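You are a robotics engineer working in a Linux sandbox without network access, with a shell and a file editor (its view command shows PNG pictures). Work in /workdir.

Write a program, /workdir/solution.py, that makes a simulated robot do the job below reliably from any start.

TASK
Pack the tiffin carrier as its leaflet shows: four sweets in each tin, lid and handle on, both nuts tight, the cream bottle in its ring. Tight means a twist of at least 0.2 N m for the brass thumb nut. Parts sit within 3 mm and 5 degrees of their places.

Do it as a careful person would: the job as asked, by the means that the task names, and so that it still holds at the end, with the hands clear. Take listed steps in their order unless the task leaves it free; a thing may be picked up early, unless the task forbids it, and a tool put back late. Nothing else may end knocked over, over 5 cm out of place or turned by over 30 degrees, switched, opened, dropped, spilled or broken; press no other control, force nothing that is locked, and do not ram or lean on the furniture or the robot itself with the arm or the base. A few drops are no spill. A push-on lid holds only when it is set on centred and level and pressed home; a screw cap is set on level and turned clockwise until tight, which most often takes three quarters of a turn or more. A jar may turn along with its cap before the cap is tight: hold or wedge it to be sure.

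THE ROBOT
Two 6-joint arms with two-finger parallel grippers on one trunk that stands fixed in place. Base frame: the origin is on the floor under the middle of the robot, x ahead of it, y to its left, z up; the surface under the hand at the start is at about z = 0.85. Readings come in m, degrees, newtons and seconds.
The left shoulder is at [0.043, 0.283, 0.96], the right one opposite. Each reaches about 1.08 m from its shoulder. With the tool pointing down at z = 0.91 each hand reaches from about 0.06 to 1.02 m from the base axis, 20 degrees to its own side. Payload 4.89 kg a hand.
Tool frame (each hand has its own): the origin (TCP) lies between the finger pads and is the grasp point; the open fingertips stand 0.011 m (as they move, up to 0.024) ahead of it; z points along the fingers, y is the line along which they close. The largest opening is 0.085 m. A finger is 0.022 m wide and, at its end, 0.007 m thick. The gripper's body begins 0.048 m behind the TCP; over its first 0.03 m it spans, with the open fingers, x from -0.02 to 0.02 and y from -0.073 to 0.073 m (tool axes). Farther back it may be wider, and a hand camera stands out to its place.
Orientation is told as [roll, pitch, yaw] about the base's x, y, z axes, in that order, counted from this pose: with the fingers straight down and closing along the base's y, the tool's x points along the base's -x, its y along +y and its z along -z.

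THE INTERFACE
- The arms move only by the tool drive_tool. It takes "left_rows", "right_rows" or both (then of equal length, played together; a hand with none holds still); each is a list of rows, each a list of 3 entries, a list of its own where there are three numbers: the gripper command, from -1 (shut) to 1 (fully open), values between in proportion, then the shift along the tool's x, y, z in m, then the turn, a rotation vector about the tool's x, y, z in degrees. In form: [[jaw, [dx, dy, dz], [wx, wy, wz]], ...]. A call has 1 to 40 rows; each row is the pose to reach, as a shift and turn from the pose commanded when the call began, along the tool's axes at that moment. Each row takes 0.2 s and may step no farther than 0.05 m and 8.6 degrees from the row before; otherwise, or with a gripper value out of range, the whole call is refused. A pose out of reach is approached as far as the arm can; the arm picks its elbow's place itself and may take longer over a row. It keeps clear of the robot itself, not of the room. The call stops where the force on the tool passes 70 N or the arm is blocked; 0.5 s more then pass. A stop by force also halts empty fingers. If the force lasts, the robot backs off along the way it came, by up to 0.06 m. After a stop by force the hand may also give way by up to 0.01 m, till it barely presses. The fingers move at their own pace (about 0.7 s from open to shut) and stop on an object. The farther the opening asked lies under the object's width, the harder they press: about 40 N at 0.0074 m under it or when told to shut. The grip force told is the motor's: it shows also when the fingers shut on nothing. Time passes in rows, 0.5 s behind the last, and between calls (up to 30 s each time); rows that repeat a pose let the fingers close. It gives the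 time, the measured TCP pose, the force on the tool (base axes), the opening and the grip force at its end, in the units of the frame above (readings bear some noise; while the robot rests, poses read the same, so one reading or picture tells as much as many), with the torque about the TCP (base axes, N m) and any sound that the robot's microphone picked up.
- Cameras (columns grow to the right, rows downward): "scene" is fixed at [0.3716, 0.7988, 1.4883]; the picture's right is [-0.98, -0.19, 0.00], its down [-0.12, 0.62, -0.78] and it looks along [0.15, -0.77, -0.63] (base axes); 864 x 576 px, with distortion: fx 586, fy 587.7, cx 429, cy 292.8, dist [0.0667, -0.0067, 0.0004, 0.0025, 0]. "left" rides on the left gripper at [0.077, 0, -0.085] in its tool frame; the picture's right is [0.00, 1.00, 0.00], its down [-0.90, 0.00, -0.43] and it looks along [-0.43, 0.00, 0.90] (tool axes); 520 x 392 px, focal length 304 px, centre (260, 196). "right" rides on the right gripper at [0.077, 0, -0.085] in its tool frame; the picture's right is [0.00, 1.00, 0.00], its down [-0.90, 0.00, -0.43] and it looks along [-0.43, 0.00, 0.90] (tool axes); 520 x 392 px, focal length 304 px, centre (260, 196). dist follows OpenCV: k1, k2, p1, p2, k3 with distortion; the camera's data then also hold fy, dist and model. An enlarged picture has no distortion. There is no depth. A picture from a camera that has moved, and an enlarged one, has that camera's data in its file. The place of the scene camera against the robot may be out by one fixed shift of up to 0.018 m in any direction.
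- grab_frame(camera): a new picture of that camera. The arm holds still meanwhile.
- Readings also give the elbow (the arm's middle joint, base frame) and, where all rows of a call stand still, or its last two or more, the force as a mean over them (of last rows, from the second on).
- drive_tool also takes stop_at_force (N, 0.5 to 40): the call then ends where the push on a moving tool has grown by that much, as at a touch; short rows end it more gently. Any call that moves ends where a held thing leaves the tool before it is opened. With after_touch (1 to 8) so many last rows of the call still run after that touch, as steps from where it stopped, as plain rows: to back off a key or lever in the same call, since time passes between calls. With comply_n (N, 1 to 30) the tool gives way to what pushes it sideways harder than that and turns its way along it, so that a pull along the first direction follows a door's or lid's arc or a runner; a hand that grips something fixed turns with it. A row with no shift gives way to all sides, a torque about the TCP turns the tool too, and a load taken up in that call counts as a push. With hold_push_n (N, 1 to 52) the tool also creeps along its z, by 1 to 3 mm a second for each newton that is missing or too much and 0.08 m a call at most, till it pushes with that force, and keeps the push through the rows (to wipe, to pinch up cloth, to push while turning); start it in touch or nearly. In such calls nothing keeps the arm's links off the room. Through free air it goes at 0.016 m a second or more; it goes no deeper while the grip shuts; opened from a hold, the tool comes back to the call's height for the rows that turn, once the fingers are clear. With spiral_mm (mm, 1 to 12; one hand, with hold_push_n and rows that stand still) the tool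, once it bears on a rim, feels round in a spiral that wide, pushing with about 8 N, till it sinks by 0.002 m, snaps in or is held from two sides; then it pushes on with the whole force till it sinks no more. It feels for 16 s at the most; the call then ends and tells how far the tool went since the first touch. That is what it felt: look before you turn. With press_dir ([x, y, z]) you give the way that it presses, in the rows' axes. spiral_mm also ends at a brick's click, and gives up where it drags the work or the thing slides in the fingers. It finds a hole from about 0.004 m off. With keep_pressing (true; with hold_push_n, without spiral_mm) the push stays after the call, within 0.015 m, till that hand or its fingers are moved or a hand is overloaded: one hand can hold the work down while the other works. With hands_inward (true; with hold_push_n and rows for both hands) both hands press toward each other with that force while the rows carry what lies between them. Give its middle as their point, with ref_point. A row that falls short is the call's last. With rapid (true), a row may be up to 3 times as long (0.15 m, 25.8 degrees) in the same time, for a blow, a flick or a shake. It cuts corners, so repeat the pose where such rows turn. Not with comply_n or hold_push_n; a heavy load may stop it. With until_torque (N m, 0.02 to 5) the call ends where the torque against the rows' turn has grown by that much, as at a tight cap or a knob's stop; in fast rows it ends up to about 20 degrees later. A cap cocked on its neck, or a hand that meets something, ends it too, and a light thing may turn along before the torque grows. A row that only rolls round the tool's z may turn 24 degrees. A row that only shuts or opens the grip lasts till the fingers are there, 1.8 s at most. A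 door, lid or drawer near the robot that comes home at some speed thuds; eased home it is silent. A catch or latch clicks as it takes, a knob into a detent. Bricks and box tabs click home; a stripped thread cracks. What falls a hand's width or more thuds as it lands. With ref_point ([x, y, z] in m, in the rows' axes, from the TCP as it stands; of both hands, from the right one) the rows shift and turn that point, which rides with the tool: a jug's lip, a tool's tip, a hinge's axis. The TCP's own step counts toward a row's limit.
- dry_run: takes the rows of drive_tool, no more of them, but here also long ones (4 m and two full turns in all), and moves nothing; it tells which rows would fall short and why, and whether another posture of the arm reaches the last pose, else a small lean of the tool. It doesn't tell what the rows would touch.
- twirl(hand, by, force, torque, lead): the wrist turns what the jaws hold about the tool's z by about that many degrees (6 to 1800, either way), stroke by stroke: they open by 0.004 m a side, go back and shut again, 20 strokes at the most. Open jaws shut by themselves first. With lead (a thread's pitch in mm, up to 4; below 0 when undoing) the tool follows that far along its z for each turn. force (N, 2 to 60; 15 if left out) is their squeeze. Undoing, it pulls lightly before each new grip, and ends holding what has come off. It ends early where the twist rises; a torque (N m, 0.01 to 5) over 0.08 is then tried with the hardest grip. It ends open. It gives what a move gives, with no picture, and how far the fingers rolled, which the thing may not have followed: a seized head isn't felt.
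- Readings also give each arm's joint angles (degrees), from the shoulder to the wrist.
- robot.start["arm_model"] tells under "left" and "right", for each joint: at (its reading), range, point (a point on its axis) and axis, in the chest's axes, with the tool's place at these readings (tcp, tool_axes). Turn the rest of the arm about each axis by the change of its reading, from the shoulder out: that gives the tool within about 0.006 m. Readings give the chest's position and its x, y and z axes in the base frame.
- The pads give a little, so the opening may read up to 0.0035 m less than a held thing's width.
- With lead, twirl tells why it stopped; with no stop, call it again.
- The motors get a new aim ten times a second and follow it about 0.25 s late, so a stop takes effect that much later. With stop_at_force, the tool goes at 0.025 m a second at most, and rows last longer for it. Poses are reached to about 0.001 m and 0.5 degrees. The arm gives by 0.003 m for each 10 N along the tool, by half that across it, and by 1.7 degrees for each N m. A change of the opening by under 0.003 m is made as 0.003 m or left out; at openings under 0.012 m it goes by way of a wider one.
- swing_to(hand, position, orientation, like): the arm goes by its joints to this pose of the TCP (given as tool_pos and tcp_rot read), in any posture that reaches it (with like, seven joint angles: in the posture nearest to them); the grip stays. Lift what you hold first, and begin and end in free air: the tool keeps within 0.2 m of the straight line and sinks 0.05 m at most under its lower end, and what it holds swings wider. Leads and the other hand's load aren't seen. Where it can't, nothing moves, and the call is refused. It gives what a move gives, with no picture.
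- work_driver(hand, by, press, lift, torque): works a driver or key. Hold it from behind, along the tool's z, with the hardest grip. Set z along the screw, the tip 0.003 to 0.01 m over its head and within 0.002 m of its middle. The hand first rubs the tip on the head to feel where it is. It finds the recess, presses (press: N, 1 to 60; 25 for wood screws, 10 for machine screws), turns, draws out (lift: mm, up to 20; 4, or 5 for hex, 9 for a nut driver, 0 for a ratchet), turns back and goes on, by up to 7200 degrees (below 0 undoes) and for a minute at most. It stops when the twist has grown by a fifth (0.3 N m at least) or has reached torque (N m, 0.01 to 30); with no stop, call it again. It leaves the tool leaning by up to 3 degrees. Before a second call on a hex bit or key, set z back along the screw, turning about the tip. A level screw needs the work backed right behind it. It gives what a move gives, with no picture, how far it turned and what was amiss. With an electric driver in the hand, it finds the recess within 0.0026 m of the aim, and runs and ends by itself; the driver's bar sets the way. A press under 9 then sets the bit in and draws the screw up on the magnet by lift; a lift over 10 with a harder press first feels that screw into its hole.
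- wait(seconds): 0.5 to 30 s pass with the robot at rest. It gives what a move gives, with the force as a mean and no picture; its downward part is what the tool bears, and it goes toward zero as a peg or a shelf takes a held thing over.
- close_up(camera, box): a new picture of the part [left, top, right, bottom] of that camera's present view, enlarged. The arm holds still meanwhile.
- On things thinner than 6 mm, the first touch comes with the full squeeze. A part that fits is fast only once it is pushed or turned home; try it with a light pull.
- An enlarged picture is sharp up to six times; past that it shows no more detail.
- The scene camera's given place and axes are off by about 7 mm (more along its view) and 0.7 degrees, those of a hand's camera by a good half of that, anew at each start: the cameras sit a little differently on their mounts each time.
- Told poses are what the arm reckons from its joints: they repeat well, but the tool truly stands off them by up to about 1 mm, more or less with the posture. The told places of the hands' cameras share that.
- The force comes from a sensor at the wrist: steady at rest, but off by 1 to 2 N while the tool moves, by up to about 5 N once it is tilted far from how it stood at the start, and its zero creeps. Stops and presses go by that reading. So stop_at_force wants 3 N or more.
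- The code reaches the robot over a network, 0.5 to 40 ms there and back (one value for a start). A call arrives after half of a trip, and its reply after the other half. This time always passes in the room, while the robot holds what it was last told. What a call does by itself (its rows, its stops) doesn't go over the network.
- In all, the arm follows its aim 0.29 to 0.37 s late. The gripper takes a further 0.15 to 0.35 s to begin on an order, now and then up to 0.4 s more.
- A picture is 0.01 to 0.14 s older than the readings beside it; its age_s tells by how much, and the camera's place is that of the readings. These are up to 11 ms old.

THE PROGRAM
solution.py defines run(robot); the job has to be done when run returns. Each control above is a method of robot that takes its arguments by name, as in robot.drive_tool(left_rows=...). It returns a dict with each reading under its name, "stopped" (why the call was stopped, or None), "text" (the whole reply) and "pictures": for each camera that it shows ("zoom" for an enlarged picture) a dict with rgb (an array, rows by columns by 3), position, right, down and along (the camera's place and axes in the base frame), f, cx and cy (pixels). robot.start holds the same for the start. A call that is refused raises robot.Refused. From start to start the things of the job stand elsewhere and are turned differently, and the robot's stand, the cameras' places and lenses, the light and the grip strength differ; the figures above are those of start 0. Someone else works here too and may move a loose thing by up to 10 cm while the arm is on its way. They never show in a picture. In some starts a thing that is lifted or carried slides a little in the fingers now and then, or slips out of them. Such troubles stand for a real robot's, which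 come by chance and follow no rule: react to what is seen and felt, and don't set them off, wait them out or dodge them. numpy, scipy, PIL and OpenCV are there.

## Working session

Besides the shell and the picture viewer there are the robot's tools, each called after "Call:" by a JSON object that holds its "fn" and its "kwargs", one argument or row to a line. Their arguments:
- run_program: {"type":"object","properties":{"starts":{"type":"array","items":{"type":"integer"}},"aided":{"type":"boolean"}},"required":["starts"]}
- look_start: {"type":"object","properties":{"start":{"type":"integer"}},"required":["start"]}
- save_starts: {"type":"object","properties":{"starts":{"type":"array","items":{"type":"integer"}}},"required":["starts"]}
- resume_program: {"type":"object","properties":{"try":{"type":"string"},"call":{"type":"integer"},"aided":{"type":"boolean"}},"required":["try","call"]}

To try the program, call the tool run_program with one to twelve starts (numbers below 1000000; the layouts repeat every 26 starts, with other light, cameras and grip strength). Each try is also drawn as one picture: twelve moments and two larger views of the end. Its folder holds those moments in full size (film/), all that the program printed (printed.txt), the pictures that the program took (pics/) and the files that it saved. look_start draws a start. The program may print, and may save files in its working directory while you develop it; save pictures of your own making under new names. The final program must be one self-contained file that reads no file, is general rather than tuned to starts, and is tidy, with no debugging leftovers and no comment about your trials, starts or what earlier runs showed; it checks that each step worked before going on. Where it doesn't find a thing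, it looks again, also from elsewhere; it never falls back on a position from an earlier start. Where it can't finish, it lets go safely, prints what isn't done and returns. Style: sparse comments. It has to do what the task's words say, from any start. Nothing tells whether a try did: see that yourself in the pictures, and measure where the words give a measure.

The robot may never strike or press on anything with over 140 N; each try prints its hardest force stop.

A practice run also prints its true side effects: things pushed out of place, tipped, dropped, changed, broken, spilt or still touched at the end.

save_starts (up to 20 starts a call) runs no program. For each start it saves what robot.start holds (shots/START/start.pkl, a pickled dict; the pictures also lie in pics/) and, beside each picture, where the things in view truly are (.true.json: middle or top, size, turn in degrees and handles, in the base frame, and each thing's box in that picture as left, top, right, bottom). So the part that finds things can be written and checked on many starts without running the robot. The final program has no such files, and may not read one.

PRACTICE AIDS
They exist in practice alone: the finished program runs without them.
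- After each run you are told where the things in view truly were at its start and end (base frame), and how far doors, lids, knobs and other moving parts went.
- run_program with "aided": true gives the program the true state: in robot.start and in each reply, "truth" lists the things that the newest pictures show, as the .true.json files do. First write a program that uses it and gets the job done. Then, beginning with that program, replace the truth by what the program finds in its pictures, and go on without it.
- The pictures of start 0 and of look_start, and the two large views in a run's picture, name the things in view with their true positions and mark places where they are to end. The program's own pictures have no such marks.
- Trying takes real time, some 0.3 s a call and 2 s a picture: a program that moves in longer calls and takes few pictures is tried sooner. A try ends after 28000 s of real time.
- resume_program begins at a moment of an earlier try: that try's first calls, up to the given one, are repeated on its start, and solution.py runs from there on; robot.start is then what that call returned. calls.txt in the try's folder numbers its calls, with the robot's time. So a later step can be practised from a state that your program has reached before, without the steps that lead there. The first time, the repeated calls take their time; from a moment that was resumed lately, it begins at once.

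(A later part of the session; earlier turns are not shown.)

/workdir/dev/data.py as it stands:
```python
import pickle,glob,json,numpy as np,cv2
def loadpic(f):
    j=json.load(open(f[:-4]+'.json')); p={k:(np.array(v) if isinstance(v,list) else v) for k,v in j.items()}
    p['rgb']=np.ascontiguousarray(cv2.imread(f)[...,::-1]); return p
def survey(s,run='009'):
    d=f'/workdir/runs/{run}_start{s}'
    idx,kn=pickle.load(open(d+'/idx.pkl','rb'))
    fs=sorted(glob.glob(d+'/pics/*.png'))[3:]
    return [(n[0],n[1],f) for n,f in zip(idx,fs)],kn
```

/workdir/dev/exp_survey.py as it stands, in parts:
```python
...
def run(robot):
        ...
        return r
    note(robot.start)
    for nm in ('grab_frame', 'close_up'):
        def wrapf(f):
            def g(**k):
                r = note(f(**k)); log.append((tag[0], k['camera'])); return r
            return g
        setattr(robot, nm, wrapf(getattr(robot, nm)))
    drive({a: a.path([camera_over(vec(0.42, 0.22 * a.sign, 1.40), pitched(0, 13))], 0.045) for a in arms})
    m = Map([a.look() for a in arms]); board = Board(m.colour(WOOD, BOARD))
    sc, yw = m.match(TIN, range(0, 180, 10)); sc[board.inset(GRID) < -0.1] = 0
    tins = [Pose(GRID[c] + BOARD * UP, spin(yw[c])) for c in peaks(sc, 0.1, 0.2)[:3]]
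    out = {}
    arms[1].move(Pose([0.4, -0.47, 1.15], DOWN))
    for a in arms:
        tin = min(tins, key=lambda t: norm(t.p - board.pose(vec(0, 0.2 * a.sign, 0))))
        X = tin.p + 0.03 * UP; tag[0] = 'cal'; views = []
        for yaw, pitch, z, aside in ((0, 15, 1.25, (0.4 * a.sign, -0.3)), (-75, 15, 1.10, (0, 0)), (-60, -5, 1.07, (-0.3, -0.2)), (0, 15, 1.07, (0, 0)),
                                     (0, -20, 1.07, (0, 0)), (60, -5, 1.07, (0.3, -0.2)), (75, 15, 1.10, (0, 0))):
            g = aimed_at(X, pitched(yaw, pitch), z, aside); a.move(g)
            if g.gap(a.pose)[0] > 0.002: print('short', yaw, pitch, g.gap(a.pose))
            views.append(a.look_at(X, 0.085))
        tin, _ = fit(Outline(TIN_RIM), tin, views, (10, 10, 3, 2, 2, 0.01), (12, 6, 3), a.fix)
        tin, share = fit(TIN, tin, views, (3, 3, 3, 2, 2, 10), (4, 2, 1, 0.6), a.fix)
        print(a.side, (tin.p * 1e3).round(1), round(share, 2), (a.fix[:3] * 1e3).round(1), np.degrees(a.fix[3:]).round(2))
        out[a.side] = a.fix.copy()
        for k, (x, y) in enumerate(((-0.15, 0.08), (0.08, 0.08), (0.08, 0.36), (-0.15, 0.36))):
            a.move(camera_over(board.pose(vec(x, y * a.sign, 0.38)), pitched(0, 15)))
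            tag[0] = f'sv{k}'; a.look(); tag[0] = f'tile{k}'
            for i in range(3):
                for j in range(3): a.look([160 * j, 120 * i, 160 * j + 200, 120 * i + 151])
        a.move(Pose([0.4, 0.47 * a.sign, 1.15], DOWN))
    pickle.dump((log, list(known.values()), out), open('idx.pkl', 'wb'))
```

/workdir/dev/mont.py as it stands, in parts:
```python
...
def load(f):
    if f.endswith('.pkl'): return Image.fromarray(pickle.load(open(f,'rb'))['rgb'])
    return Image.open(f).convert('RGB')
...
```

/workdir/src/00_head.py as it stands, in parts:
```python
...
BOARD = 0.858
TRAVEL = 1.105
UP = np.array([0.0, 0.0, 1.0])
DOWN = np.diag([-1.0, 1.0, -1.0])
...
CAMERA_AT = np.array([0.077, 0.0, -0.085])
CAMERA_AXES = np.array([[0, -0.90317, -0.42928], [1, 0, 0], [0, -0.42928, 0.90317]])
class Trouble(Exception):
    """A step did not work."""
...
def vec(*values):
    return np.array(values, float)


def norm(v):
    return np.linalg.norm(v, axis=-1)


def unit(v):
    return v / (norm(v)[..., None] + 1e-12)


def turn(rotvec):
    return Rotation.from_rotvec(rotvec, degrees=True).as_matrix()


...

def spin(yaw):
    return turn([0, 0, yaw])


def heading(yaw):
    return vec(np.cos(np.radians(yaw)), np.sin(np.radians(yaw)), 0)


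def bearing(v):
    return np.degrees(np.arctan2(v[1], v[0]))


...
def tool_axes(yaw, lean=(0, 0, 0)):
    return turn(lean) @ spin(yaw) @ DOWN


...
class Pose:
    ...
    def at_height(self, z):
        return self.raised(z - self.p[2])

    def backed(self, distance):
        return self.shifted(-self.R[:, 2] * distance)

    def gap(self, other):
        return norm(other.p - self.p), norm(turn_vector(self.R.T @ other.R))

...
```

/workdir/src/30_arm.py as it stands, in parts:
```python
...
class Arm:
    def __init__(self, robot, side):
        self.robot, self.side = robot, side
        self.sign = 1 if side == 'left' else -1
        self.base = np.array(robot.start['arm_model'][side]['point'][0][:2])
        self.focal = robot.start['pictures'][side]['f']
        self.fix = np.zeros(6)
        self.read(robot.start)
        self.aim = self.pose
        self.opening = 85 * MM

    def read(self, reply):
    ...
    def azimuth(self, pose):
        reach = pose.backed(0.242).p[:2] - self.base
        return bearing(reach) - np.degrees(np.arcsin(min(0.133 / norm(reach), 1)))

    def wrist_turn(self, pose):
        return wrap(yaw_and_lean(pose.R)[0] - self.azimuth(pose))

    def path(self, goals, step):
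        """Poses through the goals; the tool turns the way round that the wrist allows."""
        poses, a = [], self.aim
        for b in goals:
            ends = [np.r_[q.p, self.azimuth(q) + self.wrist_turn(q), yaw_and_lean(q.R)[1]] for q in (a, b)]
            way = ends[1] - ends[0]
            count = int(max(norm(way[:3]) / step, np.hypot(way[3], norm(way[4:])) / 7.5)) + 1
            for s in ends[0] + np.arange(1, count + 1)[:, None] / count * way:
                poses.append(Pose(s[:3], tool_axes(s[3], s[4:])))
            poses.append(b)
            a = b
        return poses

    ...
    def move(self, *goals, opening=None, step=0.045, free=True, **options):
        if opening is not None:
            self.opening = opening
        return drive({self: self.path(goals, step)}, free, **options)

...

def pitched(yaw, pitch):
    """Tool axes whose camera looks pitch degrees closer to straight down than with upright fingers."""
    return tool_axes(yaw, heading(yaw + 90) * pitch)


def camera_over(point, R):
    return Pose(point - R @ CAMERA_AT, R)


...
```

Call:
{"fn": "run_program", "kwargs": {
  "starts": [26,27],
  "aided": true
}}

```text
start 26: the program crashed; ended at 2 s after 2 calls; force stops 0; side effects: none; picture: runs/011_start26/film.png
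truly, at the start (base frame, m): tiffin frame middle [0.641, -0.02, 0.945], turned -90.0 degrees; green tiffin tin middle [0.745, 0.326, 0.882], turned -3.0 degrees; coconut pudding middle [0.753, -0.393, 0.868], turned 162.0 degrees; coconut pudding middle [0.627, -0.43, 0.864], turned 136.0 degrees; coconut pudding middle [0.558, -0.153, 0.868], turned 10.0 degrees; coconut pudding middle [0.433, -0.014, 0.865], turned -98.0 degrees; yellow tiffin tin middle [0.67, 0.155, 0.882], turned 0.0 degrees; golden yolk sweet middle [0.681, -0.363, 0.871], turned 90.0 degrees; golden yolk sweet middle [0.656, -0.291, 0.871], turned -108.0 degrees; golden yolk sweet middle [0.784, -0.245, 0.867], turned -84.0 degrees; golden yolk sweet middle [0.686, -0.214, 0.871], turned 31.0 degrees; pink tiffin tin middle [0.495, -0.359, 0.882], turned 90.0 degrees; flower dumpling middle [0.578, -0.233, 0.871], turned -159.0 degrees; flower dumpling middle [0.728, -0.278, 0.871], turned 89.0 degrees; flower dumpling middle [0.788, -0.104, 0.863], turned -104.0 degrees; flower dumpling middle [0.745, -0.165, 0.871], turned 141.0 degrees
truly, at the end (base frame, m): tiffin frame middle [0.641, -0.02, 0.945], turned -90.0 degrees; green tiffin tin middle [0.745, 0.326, 0.882], turned -3.0 degrees; coconut pudding middle [0.753, -0.393, 0.868], turned 162.0 degrees; coconut pudding middle [0.627, -0.43, 0.864], turned 136.0 degrees; coconut pudding middle [0.558, -0.153, 0.868], turned 10.0 degrees; coconut pudding middle [0.433, -0.014, 0.865], turned -98.0 degrees; yellow tiffin tin middle [0.67, 0.155, 0.882], turned 0.0 degrees; golden yolk sweet middle [0.681, -0.363, 0.871], turned 90.0 degrees; golden yolk sweet middle [0.656, -0.291, 0.871], turned -108.0 degrees; golden yolk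 sweet middle [0.784, -0.245, 0.867], turned -84.0 degrees; golden yolk sweet middle [0.686, -0.214, 0.871], turned 31.0 degrees; pink tiffin tin middle [0.495, -0.359, 0.882], turned 90.0 degrees; flower dumpling middle [0.578, -0.233, 0.871], turned -159.0 degrees; flower dumpling middle [0.728, -0.278, 0.871], turned 89.0 degrees; flower dumpling middle [0.788, -0.104, 0.863], turned -104.0 degrees; flower dumpling middle [0.745, -0.165, 0.871], turned 141.0 degrees
Traceback (most recent call last):
  File "solution.py", line 650, in run
    m = Map([a.look() for a in arms]); board = Board(m.colour(WOOD, BOARD))
             ~~~~~~^^
  File "solution.py", line 586, in look
    picture = self.robot.grab_frame(camera=self.side)['pictures'][self.side]
              ~~~~~~~~~~~~~~~~~~~~~^^^^^^^^^^^^^^^^^^
  File "solution.py", line 646, in g
    r = note(f(**k)); log.append((tag[0], k['camera'])); return r
  File "solution.py", line 640, in note
    known.setdefault((t['name'], tuple(t['centre'])), dict(t, first=r['time']))['last'] = r['time']
                                                                                          ~^^^^^^^^
KeyError: 'time'

start 27: the program crashed; ended at 2 s after 2 calls; force stops 0; side effects: none; picture: runs/011_start27/film.png
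truly, at the start (base frame, m): tiffin frame middle [0.541, -0.02, 0.945], turned -90.0 degrees; green tiffin tin middle [0.633, 0.378, 0.882], turned 12.0 degrees; coconut pudding middle [0.626, -0.362, 0.868], turned -100.0 degrees; coconut pudding middle [0.506, -0.223, 0.868], turned 75.0 degrees; coconut pudding middle [0.448, -0.149, 0.868], turned 141.0 degrees; coconut pudding middle [0.517, -0.165, 0.868], turned 141.0 degrees; yellow tiffin tin middle [0.57, 0.155, 0.882], turned 0.0 degrees; golden yolk sweet middle [0.546, -0.449, 0.865], turned 4.0 degrees; golden yolk sweet middle [0.581, -0.297, 0.871], turned 107.0 degrees; golden yolk sweet middle [0.581, -0.231, 0.871], turned 124.0 degrees; golden yolk sweet middle [0.581, -0.165, 0.871], turned 141.0 degrees; pink tiffin tin middle [0.368, -0.321, 0.882], turned 87.0 degrees; flower dumpling middle [0.476, -0.308, 0.871], turned 96.0 degrees; flower dumpling middle [0.71, -0.294, 0.863], turned -78.0 degrees; flower dumpling middle [0.682, -0.231, 0.867], turned 150.0 degrees; flower dumpling middle [0.689, -0.139, 0.865], turned -112.0 degrees
truly, at the end (base frame, m): tiffin frame middle [0.541, -0.02, 0.945], turned -90.0 degrees; green tiffin tin middle [0.633, 0.378, 0.882], turned 12.0 degrees; coconut pudding middle [0.626, -0.362, 0.868], turned -100.0 degrees; coconut pudding middle [0.506, -0.223, 0.868], turned 75.0 degrees; coconut pudding middle [0.448, -0.149, 0.868], turned 141.0 degrees; coconut pudding middle [0.517, -0.165, 0.868], turned 141.0 degrees; yellow tiffin tin middle [0.57, 0.155, 0.882], turned 0.0 degrees; golden yolk sweet middle [0.546, -0.449, 0.865], turned 4.0 degrees; golden yolk sweet middle [0.581, -0.297, 0.871], turned 107.0 degrees; golden yolk sweet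 middle [0.581, -0.231, 0.871], turned 124.0 degrees; golden yolk sweet middle [0.581, -0.165, 0.871], turned 141.0 degrees; pink tiffin tin middle [0.368, -0.321, 0.882], turned 87.0 degrees; flower dumpling middle [0.476, -0.308, 0.871], turned 96.0 degrees; flower dumpling middle [0.71, -0.294, 0.863], turned -78.0 degrees; flower dumpling middle [0.682, -0.231, 0.867], turned 150.0 degrees; flower dumpling middle [0.689, -0.139, 0.865], turned -112.0 degrees
Traceback (most recent call last):
  File "solution.py", line 650, in run
    m = Map([a.look() for a in arms]); board = Board(m.colour(WOOD, BOARD))
             ~~~~~~^^
  File "solution.py", line 586, in look
    picture = self.robot.grab_frame(camera=self.side)['pictures'][self.side]
              ~~~~~~~~~~~~~~~~~~~~~^^^^^^^^^^^^^^^^^^
  File "solution.py", line 646, in g
    r = note(f(**k)); log.append((tag[0], k['camera'])); return r
  File "solution.py", line 640, in note
    known.setdefault((t['name'], tuple(t['centre'])), dict(t, first=r['time']))['last'] = r['time']
                                                                                          ~^^^^^^^^
KeyError: 'time'
```

```bash
cd /workdir/src; sed -i "s/first=r\['time'\]))\['last'\] = r\['time'\]/first=len(log)))['last'] = len(log)/" ../dev/exp_survey.py; cat 00_head.py 10_shapes.py 20_vision.py 30_arm.py ../dev/exp_survey.py > ../solution.py
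```

```text
(no output)
```

Call:
{"fn": "run_program", "kwargs": {
  "starts": [26],
  "aided": true
}}

```text
start 26: the program ran to its end; ended at 63 s after 122 calls; force stops 0; side effects: none; picture: runs/012_start26/film.png
truly, at the start (base frame, m): tiffin frame middle [0.641, -0.02, 0.945], turned -90.0 degrees; green tiffin tin middle [0.745, 0.326, 0.882], turned -3.0 degrees; coconut pudding middle [0.753, -0.393, 0.868], turned 162.0 degrees; coconut pudding middle [0.627, -0.43, 0.864], turned 136.0 degrees; coconut pudding middle [0.558, -0.153, 0.868], turned 10.0 degrees; coconut pudding middle [0.433, -0.014, 0.865], turned -98.0 degrees; yellow tiffin tin middle [0.67, 0.155, 0.882], turned 0.0 degrees; golden yolk sweet middle [0.681, -0.363, 0.871], turned 90.0 degrees; golden yolk sweet middle [0.656, -0.291, 0.871], turned -108.0 degrees; golden yolk sweet middle [0.784, -0.245, 0.867], turned -84.0 degrees; golden yolk sweet middle [0.686, -0.214, 0.871], turned 31.0 degrees; pink tiffin tin middle [0.495, -0.359, 0.882], turned 90.0 degrees; flower dumpling middle [0.578, -0.233, 0.871], turned -159.0 degrees; flower dumpling middle [0.728, -0.278, 0.871], turned 89.0 degrees; flower dumpling middle [0.788, -0.104, 0.863], turned -104.0 degrees; flower dumpling middle [0.745, -0.165, 0.871], turned 141.0 degrees
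truly, at the end (base frame, m): tiffin frame middle [0.641, -0.02, 0.945], turned -90.0 degrees; green tiffin tin middle [0.745, 0.326, 0.882], turned -3.0 degrees; coconut pudding middle [0.753, -0.393, 0.868], turned 162.0 degrees; coconut pudding middle [0.627, -0.43, 0.864], turned 136.0 degrees; coconut pudding middle [0.558, -0.153, 0.868], turned 10.0 degrees; yellow tiffin tin middle [0.67, 0.155, 0.882], turned 0.0 degrees; golden yolk sweet middle [0.681, -0.363, 0.871], turned 90.0 degrees; golden yolk sweet middle [0.656, -0.291, 0.871], turned -108.0 degrees; golden yolk sweet middle [0.784, -0.245, 0.867], turned -84.0 degrees; golden yolk sweet middle [0.686, -0.214, 0.871], turned 31.0 degrees; pink tiffin tin middle [0.495, -0.359, 0.882], turned 90.0 degrees; flower dumpling middle [0.578, -0.233, 0.871], turned -159.0 degrees; flower dumpling middle [0.728, -0.278, 0.871], turned 89.0 degrees; flower dumpling middle [0.788, -0.104, 0.863], turned -104.0 degrees; flower dumpling middle [0.745, -0.165, 0.871], turned 141.0 degrees; blue tiffin lid middle [0.466, 0.354, 0.869], turned -80.0 degrees
short 0 15 (np.float64(0.20355525533619995), np.float64(1.309563338223197))
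left [670.4 155.2 857.6] 0.96 [ 0.9 -3.5 -1.4] [ 0.05 -0.06  0.03]
right [ 494.7 -359.4  857.3] 0.96 [-4.9 -2.2 -2.5] [-0.25 -0.16  0.02]
```

```bash
cd /workdir/runs/012_start26; head -14 calls.txt; for f in $(ls pics/*.json | sed -n 4,9p); do python3 -c "
import json,sys;j=json.load(open('$f'));print('$f',j['position'],j['along'])"; done
```

```text
1 1.7 s drive_tool
2 1.7 s grab_frame
3 1.7 s grab_frame
4 6.5 s drive_tool
5 8.3 s drive_tool
6 8.3 s close_up
7 11.4 s drive_tool
8 11.4 s close_up
9 13.1 s drive_tool
10 13.1 s close_up
11 15.7 s drive_tool
12 15.8 s close_up
13 17.6 s drive_tool
14 17.6 s close_up
pics/002_left.json [0.4198, 0.2199, 1.3991] [0.2209, 0.0006, -0.9753]
pics/003_right.json [0.4196, -0.2213, 1.4004] [0.2176, 0.0018, -0.976]
pics/007_zoom.json [0.5639, 0.1037, 1.3755] [0.2045, 0.0008, -0.9789]
pics/009_zoom.json [0.6573, 0.2119, 1.2013] [0.0481, -0.1796, -0.9826]
pics/012_zoom.json [0.6977, 0.2743, 1.1479] [0.2548, -0.4373, -0.8625]
pics/014_zoom.json [0.6208, 0.1561, 1.172] [0.179, -0.001, -0.9839]
```

View /workdir/runs/012_start26/film.png

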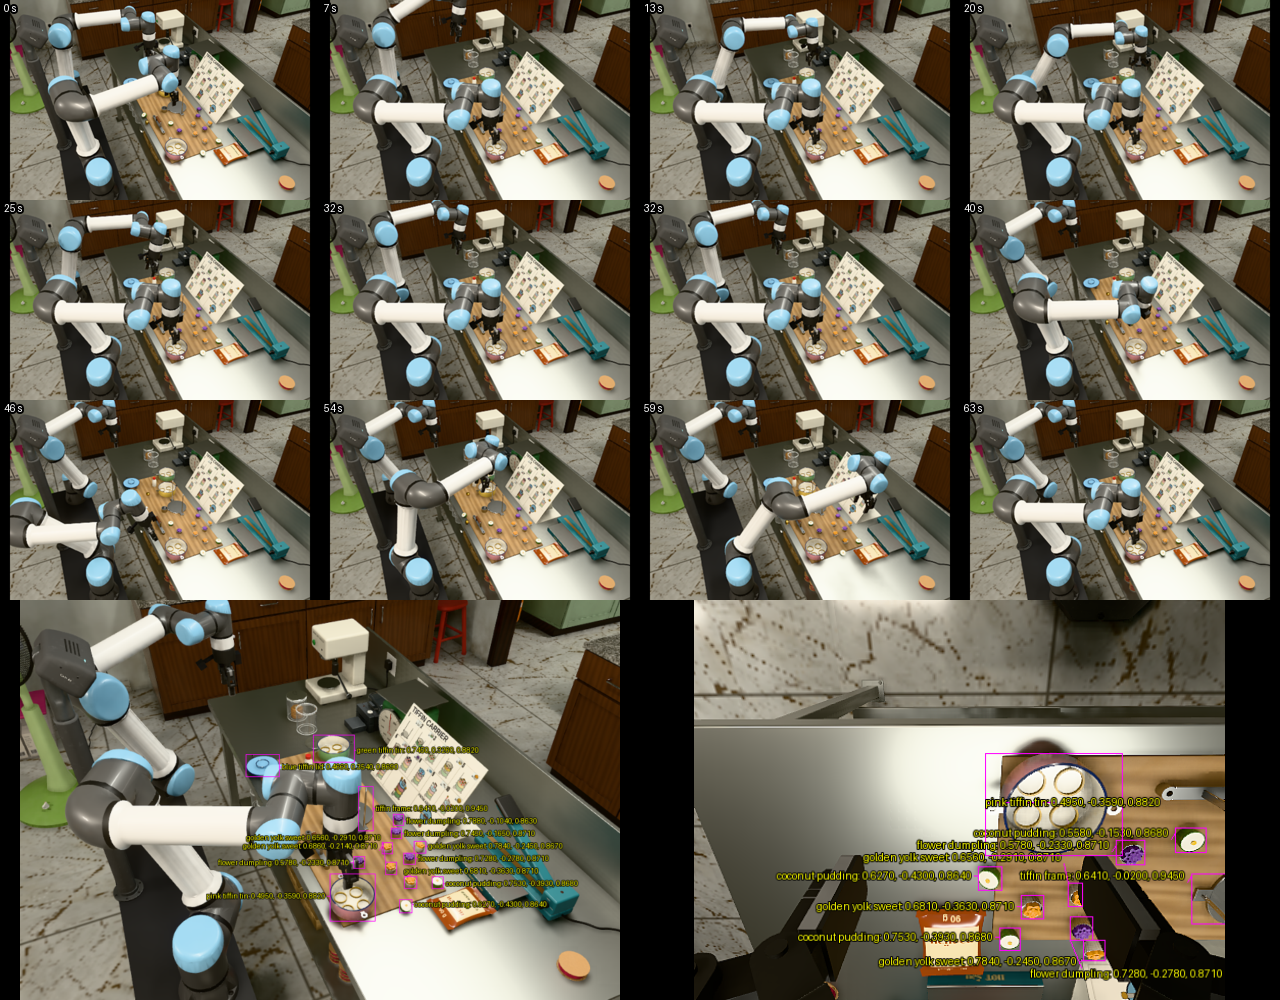

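```bash
cd /workdir/src
python3 - <<'EOF'
s=open('30_arm.py').read()
s=s.replace("self.base = np.array(robot.start['arm_model'][side]['point'][0][:2])",
"self.base = vec(*robot.start['chest position']) + robot.start['arm_model'][side]['point'][0]")
s=s.replace('''        reach = pose.backed(0.242).p[:2] - self.base
        return bearing(reach) - np.degrees(np.arcsin(min(0.133 / norm(reach), 1)))
''','''        reach = (pose.backed(0.242).p - self.base)[:2]
        return bearing(reach) - np.degrees(np.arcsin(min(0.133 / norm(reach), 1)))

    def wrist(self, pose):
        """The middles of the two wrist joints and of the forearm's end."""
        across = heading(self.azimuth(pose) + 90)
        outer = pose.backed(0.242).p
        inner = outer - 0.1 * unit(np.cross(pose.axis, across))
        return np.array([outer, inner, inner - 0.133 * across])

    def stretch(self, pose):
        """The share of the arm's length that this pose needs."""
        return norm(self.wrist(pose)[2] - self.base) / 0.817

    def reaches(self, *poses):
        return all(0.3 < self.stretch(q) < 0.985 and abs(self.wrist_turn(q)) < 165 for q in poses)
''')
open('30_arm.py','w').write(s)
EOF
cd ../dev; cat > t3.py <<'EOF'
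from lib import *
class R: pass
for s in range(26):
    r=R(); r.start=pickle.load(open(f'../shots/{s}/start.pkl','rb'))
    L,Rr=Arm(r,'left'),Arm(r,'right')
    T={}
    for f in glob.glob(f'../shots/{s}/pics/*.true.json'):
        for t in json.load(open(f))['things']: T[t['name'],tuple(t['centre'])]=t
    fr=[np.array(k[1])+[0.0245,0,0] for k in T if 'frame' in k[0]][0]
    st=lambda a,p,z:a.stretch(Pose([p[0],p[1],z],DOWN))
    sw=[np.array(k[1]) for k in T if k[0].split()[0] in('coconut','golden','flower')]
    print(s,fr[:2],'L ctr %.2f farrod %.2f'%(st(L,fr,1.105),st(L,fr-[0,.075,0],1.07)),'R ctr %.2f farrod %.2f'%(st(Rr,fr,1.105),st(Rr,fr+[0,.075,0],1.07)),
      'sweets R max %.2f'%max(st(Rr,p,1.105) for p in sw),'ymax %.2f'%max(p[1]-fr[1] for p in sw),[ (k[0][:6],np.round(np.array(k[1][:2])-fr[:2],2).tolist()) for k in T if k[0].split()[0] not in('coconut','golden','flower','tiffin','green','pink','yellow')], np.array(r.start['chest position']))
EOF
python3 t3.py
```

```text
0 [ 0.67 -0.02] L ctr 0.91 farrod 0.94 R ctr 0.89 farrod 0.91 sweets R max 0.96 ymax 0.01 [] [0.   0.   0.96]
1 [ 0.57 -0.02] L ctr 0.83 farrod 0.86 R ctr 0.80 farrod 0.83 sweets R max 0.85 ymax -0.12 [] [0.   0.   0.96]
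2 [ 0.57 -0.12] L ctr 0.90 farrod 0.94 R ctr 0.75 farrod 0.76 sweets R max 0.84 ymax 0.04 [] [-0.   -0.    0.96]
3 [ 0.72 -0.02] L ctr 0.96 farrod 0.98 R ctr 0.93 farrod 0.96 sweets R max 1.01 ymax -0.10 [] [ 0.   -0.    0.96]
4 [ 0.62 -0.07] L ctr 0.90 farrod 0.94 R ctr 0.82 farrod 0.84 sweets R max 0.89 ymax -0.05 [] [ 0.   -0.    0.96]
5 [ 0.62 -0.07] L ctr 0.90 farrod 0.94 R ctr 0.82 farrod 0.84 sweets R max 0.90 ymax -0.06 [] [-0.   -0.    0.96]
6 [ 0.66 -0.03] L ctr 0.91 farrod 0.94 R ctr 0.88 farrod 0.91 sweets R max 0.94 ymax -0.10 [] [0.   0.   0.96]
7 [ 0.62 -0.02] L ctr 0.87 farrod 0.90 R ctr 0.84 farrod 0.87 sweets R max 0.91 ymax -0.07 [] [-0.    0.    0.96]
8 [ 0.57 -0.02] L ctr 0.83 farrod 0.86 R ctr 0.80 farrod 0.83 sweets R max 0.84 ymax -0.08 [] [ 0.   -0.    0.96]
9 [ 0.72 -0.12] L ctr 1.02 farrod 1.06 R ctr 0.88 farrod 0.90 sweets R max 0.97 ymax 0.05 [] [0.   0.   0.96]
10 [ 0.62 -0.02] L ctr 0.87 farrod 0.90 R ctr 0.84 farrod 0.87 sweets R max 0.90 ymax 0.02 [] [0.   0.   0.96]
11 [0.72 0.03] L ctr 0.93 farrod 0.95 R ctr 0.96 farrod 0.99 sweets R max 1.01 ymax 0.08 [] [-0.    0.    0.96]
12 [ 0.57 -0.02] L ctr 0.83 farrod 0.86 R ctr 0.80 farrod 0.83 sweets R max 0.84 ymax -0.12 [] [-0.   -0.    0.96]
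13 [0.57 0.08] L ctr 0.77 farrod 0.79 R ctr 0.87 farrod 0.91 sweets R max 0.90 ymax -0.07 [] [-0.   -0.    0.96]
14 [0.67 0.08] L ctr 0.86 farrod 0.87 R ctr 0.95 farrod 0.99 sweets R max 0.99 ymax -0.11 [] [-0.   -0.    0.96]
15 [ 0.52 -0.07] L ctr 0.83 farrod 0.87 R ctr 0.73 farrod 0.76 sweets R max 0.80 ymax -0.07 [] [-0.    0.    0.96]
16 [0.68 0.02] L ctr 0.90 farrod 0.92 R ctr 0.92 farrod 0.95 sweets R max 0.90 ymax 0.03 [] [-0.    0.    0.96]
17 [ 0.57 -0.12] L ctr 0.90 farrod 0.94 R ctr 0.75 farrod 0.76 sweets R max 0.82 ymax -0.09 [] [0.   0.   0.96]
18 [ 0.57 -0.12] L ctr 0.91 farrod 0.95 R ctr 0.75 farrod 0.77 sweets R max 0.82 ymax -0.10 [] [0.   0.   0.96]
19 [0.62 0.03] L ctr 0.84 farrod 0.86 R ctr 0.88 farrod 0.91 sweets R max 0.92 ymax -0.07 [] [0.   0.   0.96]
20 [ 0.67 -0.07] L ctr 0.94 farrod 0.98 R ctr 0.86 farrod 0.88 sweets R max 0.92 ymax -0.12 [] [-0.   -0.    0.96]
21 [ 0.62 -0.02] L ctr 0.87 farrod 0.90 R ctr 0.84 farrod 0.87 sweets R max 0.84 ymax -0.12 [] [0.   0.   0.96]
22 [0.62 0.03] L ctr 0.84 farrod 0.86 R ctr 0.88 farrod 0.91 sweets R max 0.91 ymax -0.13 [] [-0.   -0.    0.96]
23 [ 0.72 -0.02] L ctr 0.96 farrod 0.98 R ctr 0.93 farrod 0.96 sweets R max 0.98 ymax 0.01 [] [-0.   -0.    0.96]
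24 [ 0.62 -0.07] L ctr 0.90 farrod 0.94 R ctr 0.82 farrod 0.84 sweets R max 0.87 ymax -0.11 [] [-0.   -0.    0.96]
25 [0.66 0.02] L ctr 0.89 farrod 0.91 R ctr 0.91 farrod 0.94 sweets R max 0.99 ymax -0.07 [] [-0.   -0.    0.96]
```

```bash
cd /workdir/src
python3 - <<'EOF'
s=open('30_arm.py').read()
i=s.index('\ndef pitched(yaw, pitch):')
s=s[:i]
s=s.replace('''    def path(self, goals, step):''','''    def vantage(self, target, eye, yaw=0, aside=(0, 0), lowest=OVER_RODS):
        """A tool pose whose camera looks at the target from eye, or from as near to it as the arm reaches."""
        sight = unit(tool_axes(yaw) @ CAMERA_AXES @ vec(*aside, 1))
        for back in np.arange(0, 0.5, 0.01):
            point = eye + back * unit((self.base - eye) * [1, 1, 0])
            point[2] = max(eye[2] - back, min(eye[2], lowest + 0.09))
            R = turn_onto(sight, unit(target - point)) @ tool_axes(yaw)
            pose = Pose(point - R @ CAMERA_AT, R)
            pose = pose.at_height(max(pose.p[2], lowest))
            if self.reaches(pose):
                return pose
        raise Trouble('a view is out of reach')

    def path(self, goals, step):''')
open('30_arm.py','w').write(s)
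s=open('00_head.py').read()
s=s.replace("TRAVEL = 1.105\n","OVER_RODS = 1.07\n")
s=s.replace('''def spin(yaw):''','''def turn_onto(a, b):
    return turn(unit(np.cross(a, b)) * np.degrees(np.arccos(np.clip(a @ b, -1, 1))))


def spin(yaw):''')
open('00_head.py','w').write(s)
s=open('../dev/exp_survey.py').read()
s=s.replace("camera_over(vec(0.42, 0.22 * a.sign, 1.40), pitched(0, 13))","a.vantage(vec(0.54, 0.22 * a.sign, BOARD), vec(0.42, 0.22 * a.sign, 1.40))")
i=s.index("        for yaw, pitch, z, aside in"); j=s.index("            if g.gap(a.pose)")
s=s[:i]+'''        for yaw, back, z, aside in ((0, 0.08, 0.40, (-0.4 * a.sign, -0.25)), (-75, 0.06, 0.31, (0, 0)), (-60, 0.13, 0.27, (-0.3, -0.2)), (0, 0.05, 0.28, (0, 0)),
                                    (0, 0.24, 0.25, (0, 0)), (60, 0.13, 0.27, (0.3, -0.2)), (75, 0.06, 0.31, (0, 0))):
            g = a.vantage(X, X - back * heading(yaw) + z * UP, yaw, aside); a.move(g)
'''+s[j:].replace("yaw, pitch, g.gap","yaw, back, g.gap")
s=s.replace("for k, (x, y) in enumerate(((-0.15, 0.08), (0.08, 0.08), (0.08, 0.36), (-0.15, 0.36))):","for k, (x, xt, y) in enumerate(((-0.16, -0.07, 0.08), (0.05, 0.11, 0.08), (0.05, 0.11, 0.36), (-0.16, -0.07, 0.36))):")
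s=s.replace("a.move(camera_over(board.pose(vec(x, y * a.sign, 0.38)), pitched(0, 15)))","""g = a.vantage(board.pose(vec(xt, y * a.sign, 0)), board.pose(vec(x, y * a.sign, 0.38))); a.move(g)
            if g.gap(a.pose)[0] > 0.002: print('short sv', k, g.gap(a.pose))""")
open('../dev/exp_survey.py','w').write(s)
EOF
cat 00_head.py 10_shapes.py 20_vision.py 30_arm.py ../dev/exp_survey.py > ../solution.py; python3 -c "import ast;ast.parse(open('../solution.py').read())"
```

```text
(no output)
```

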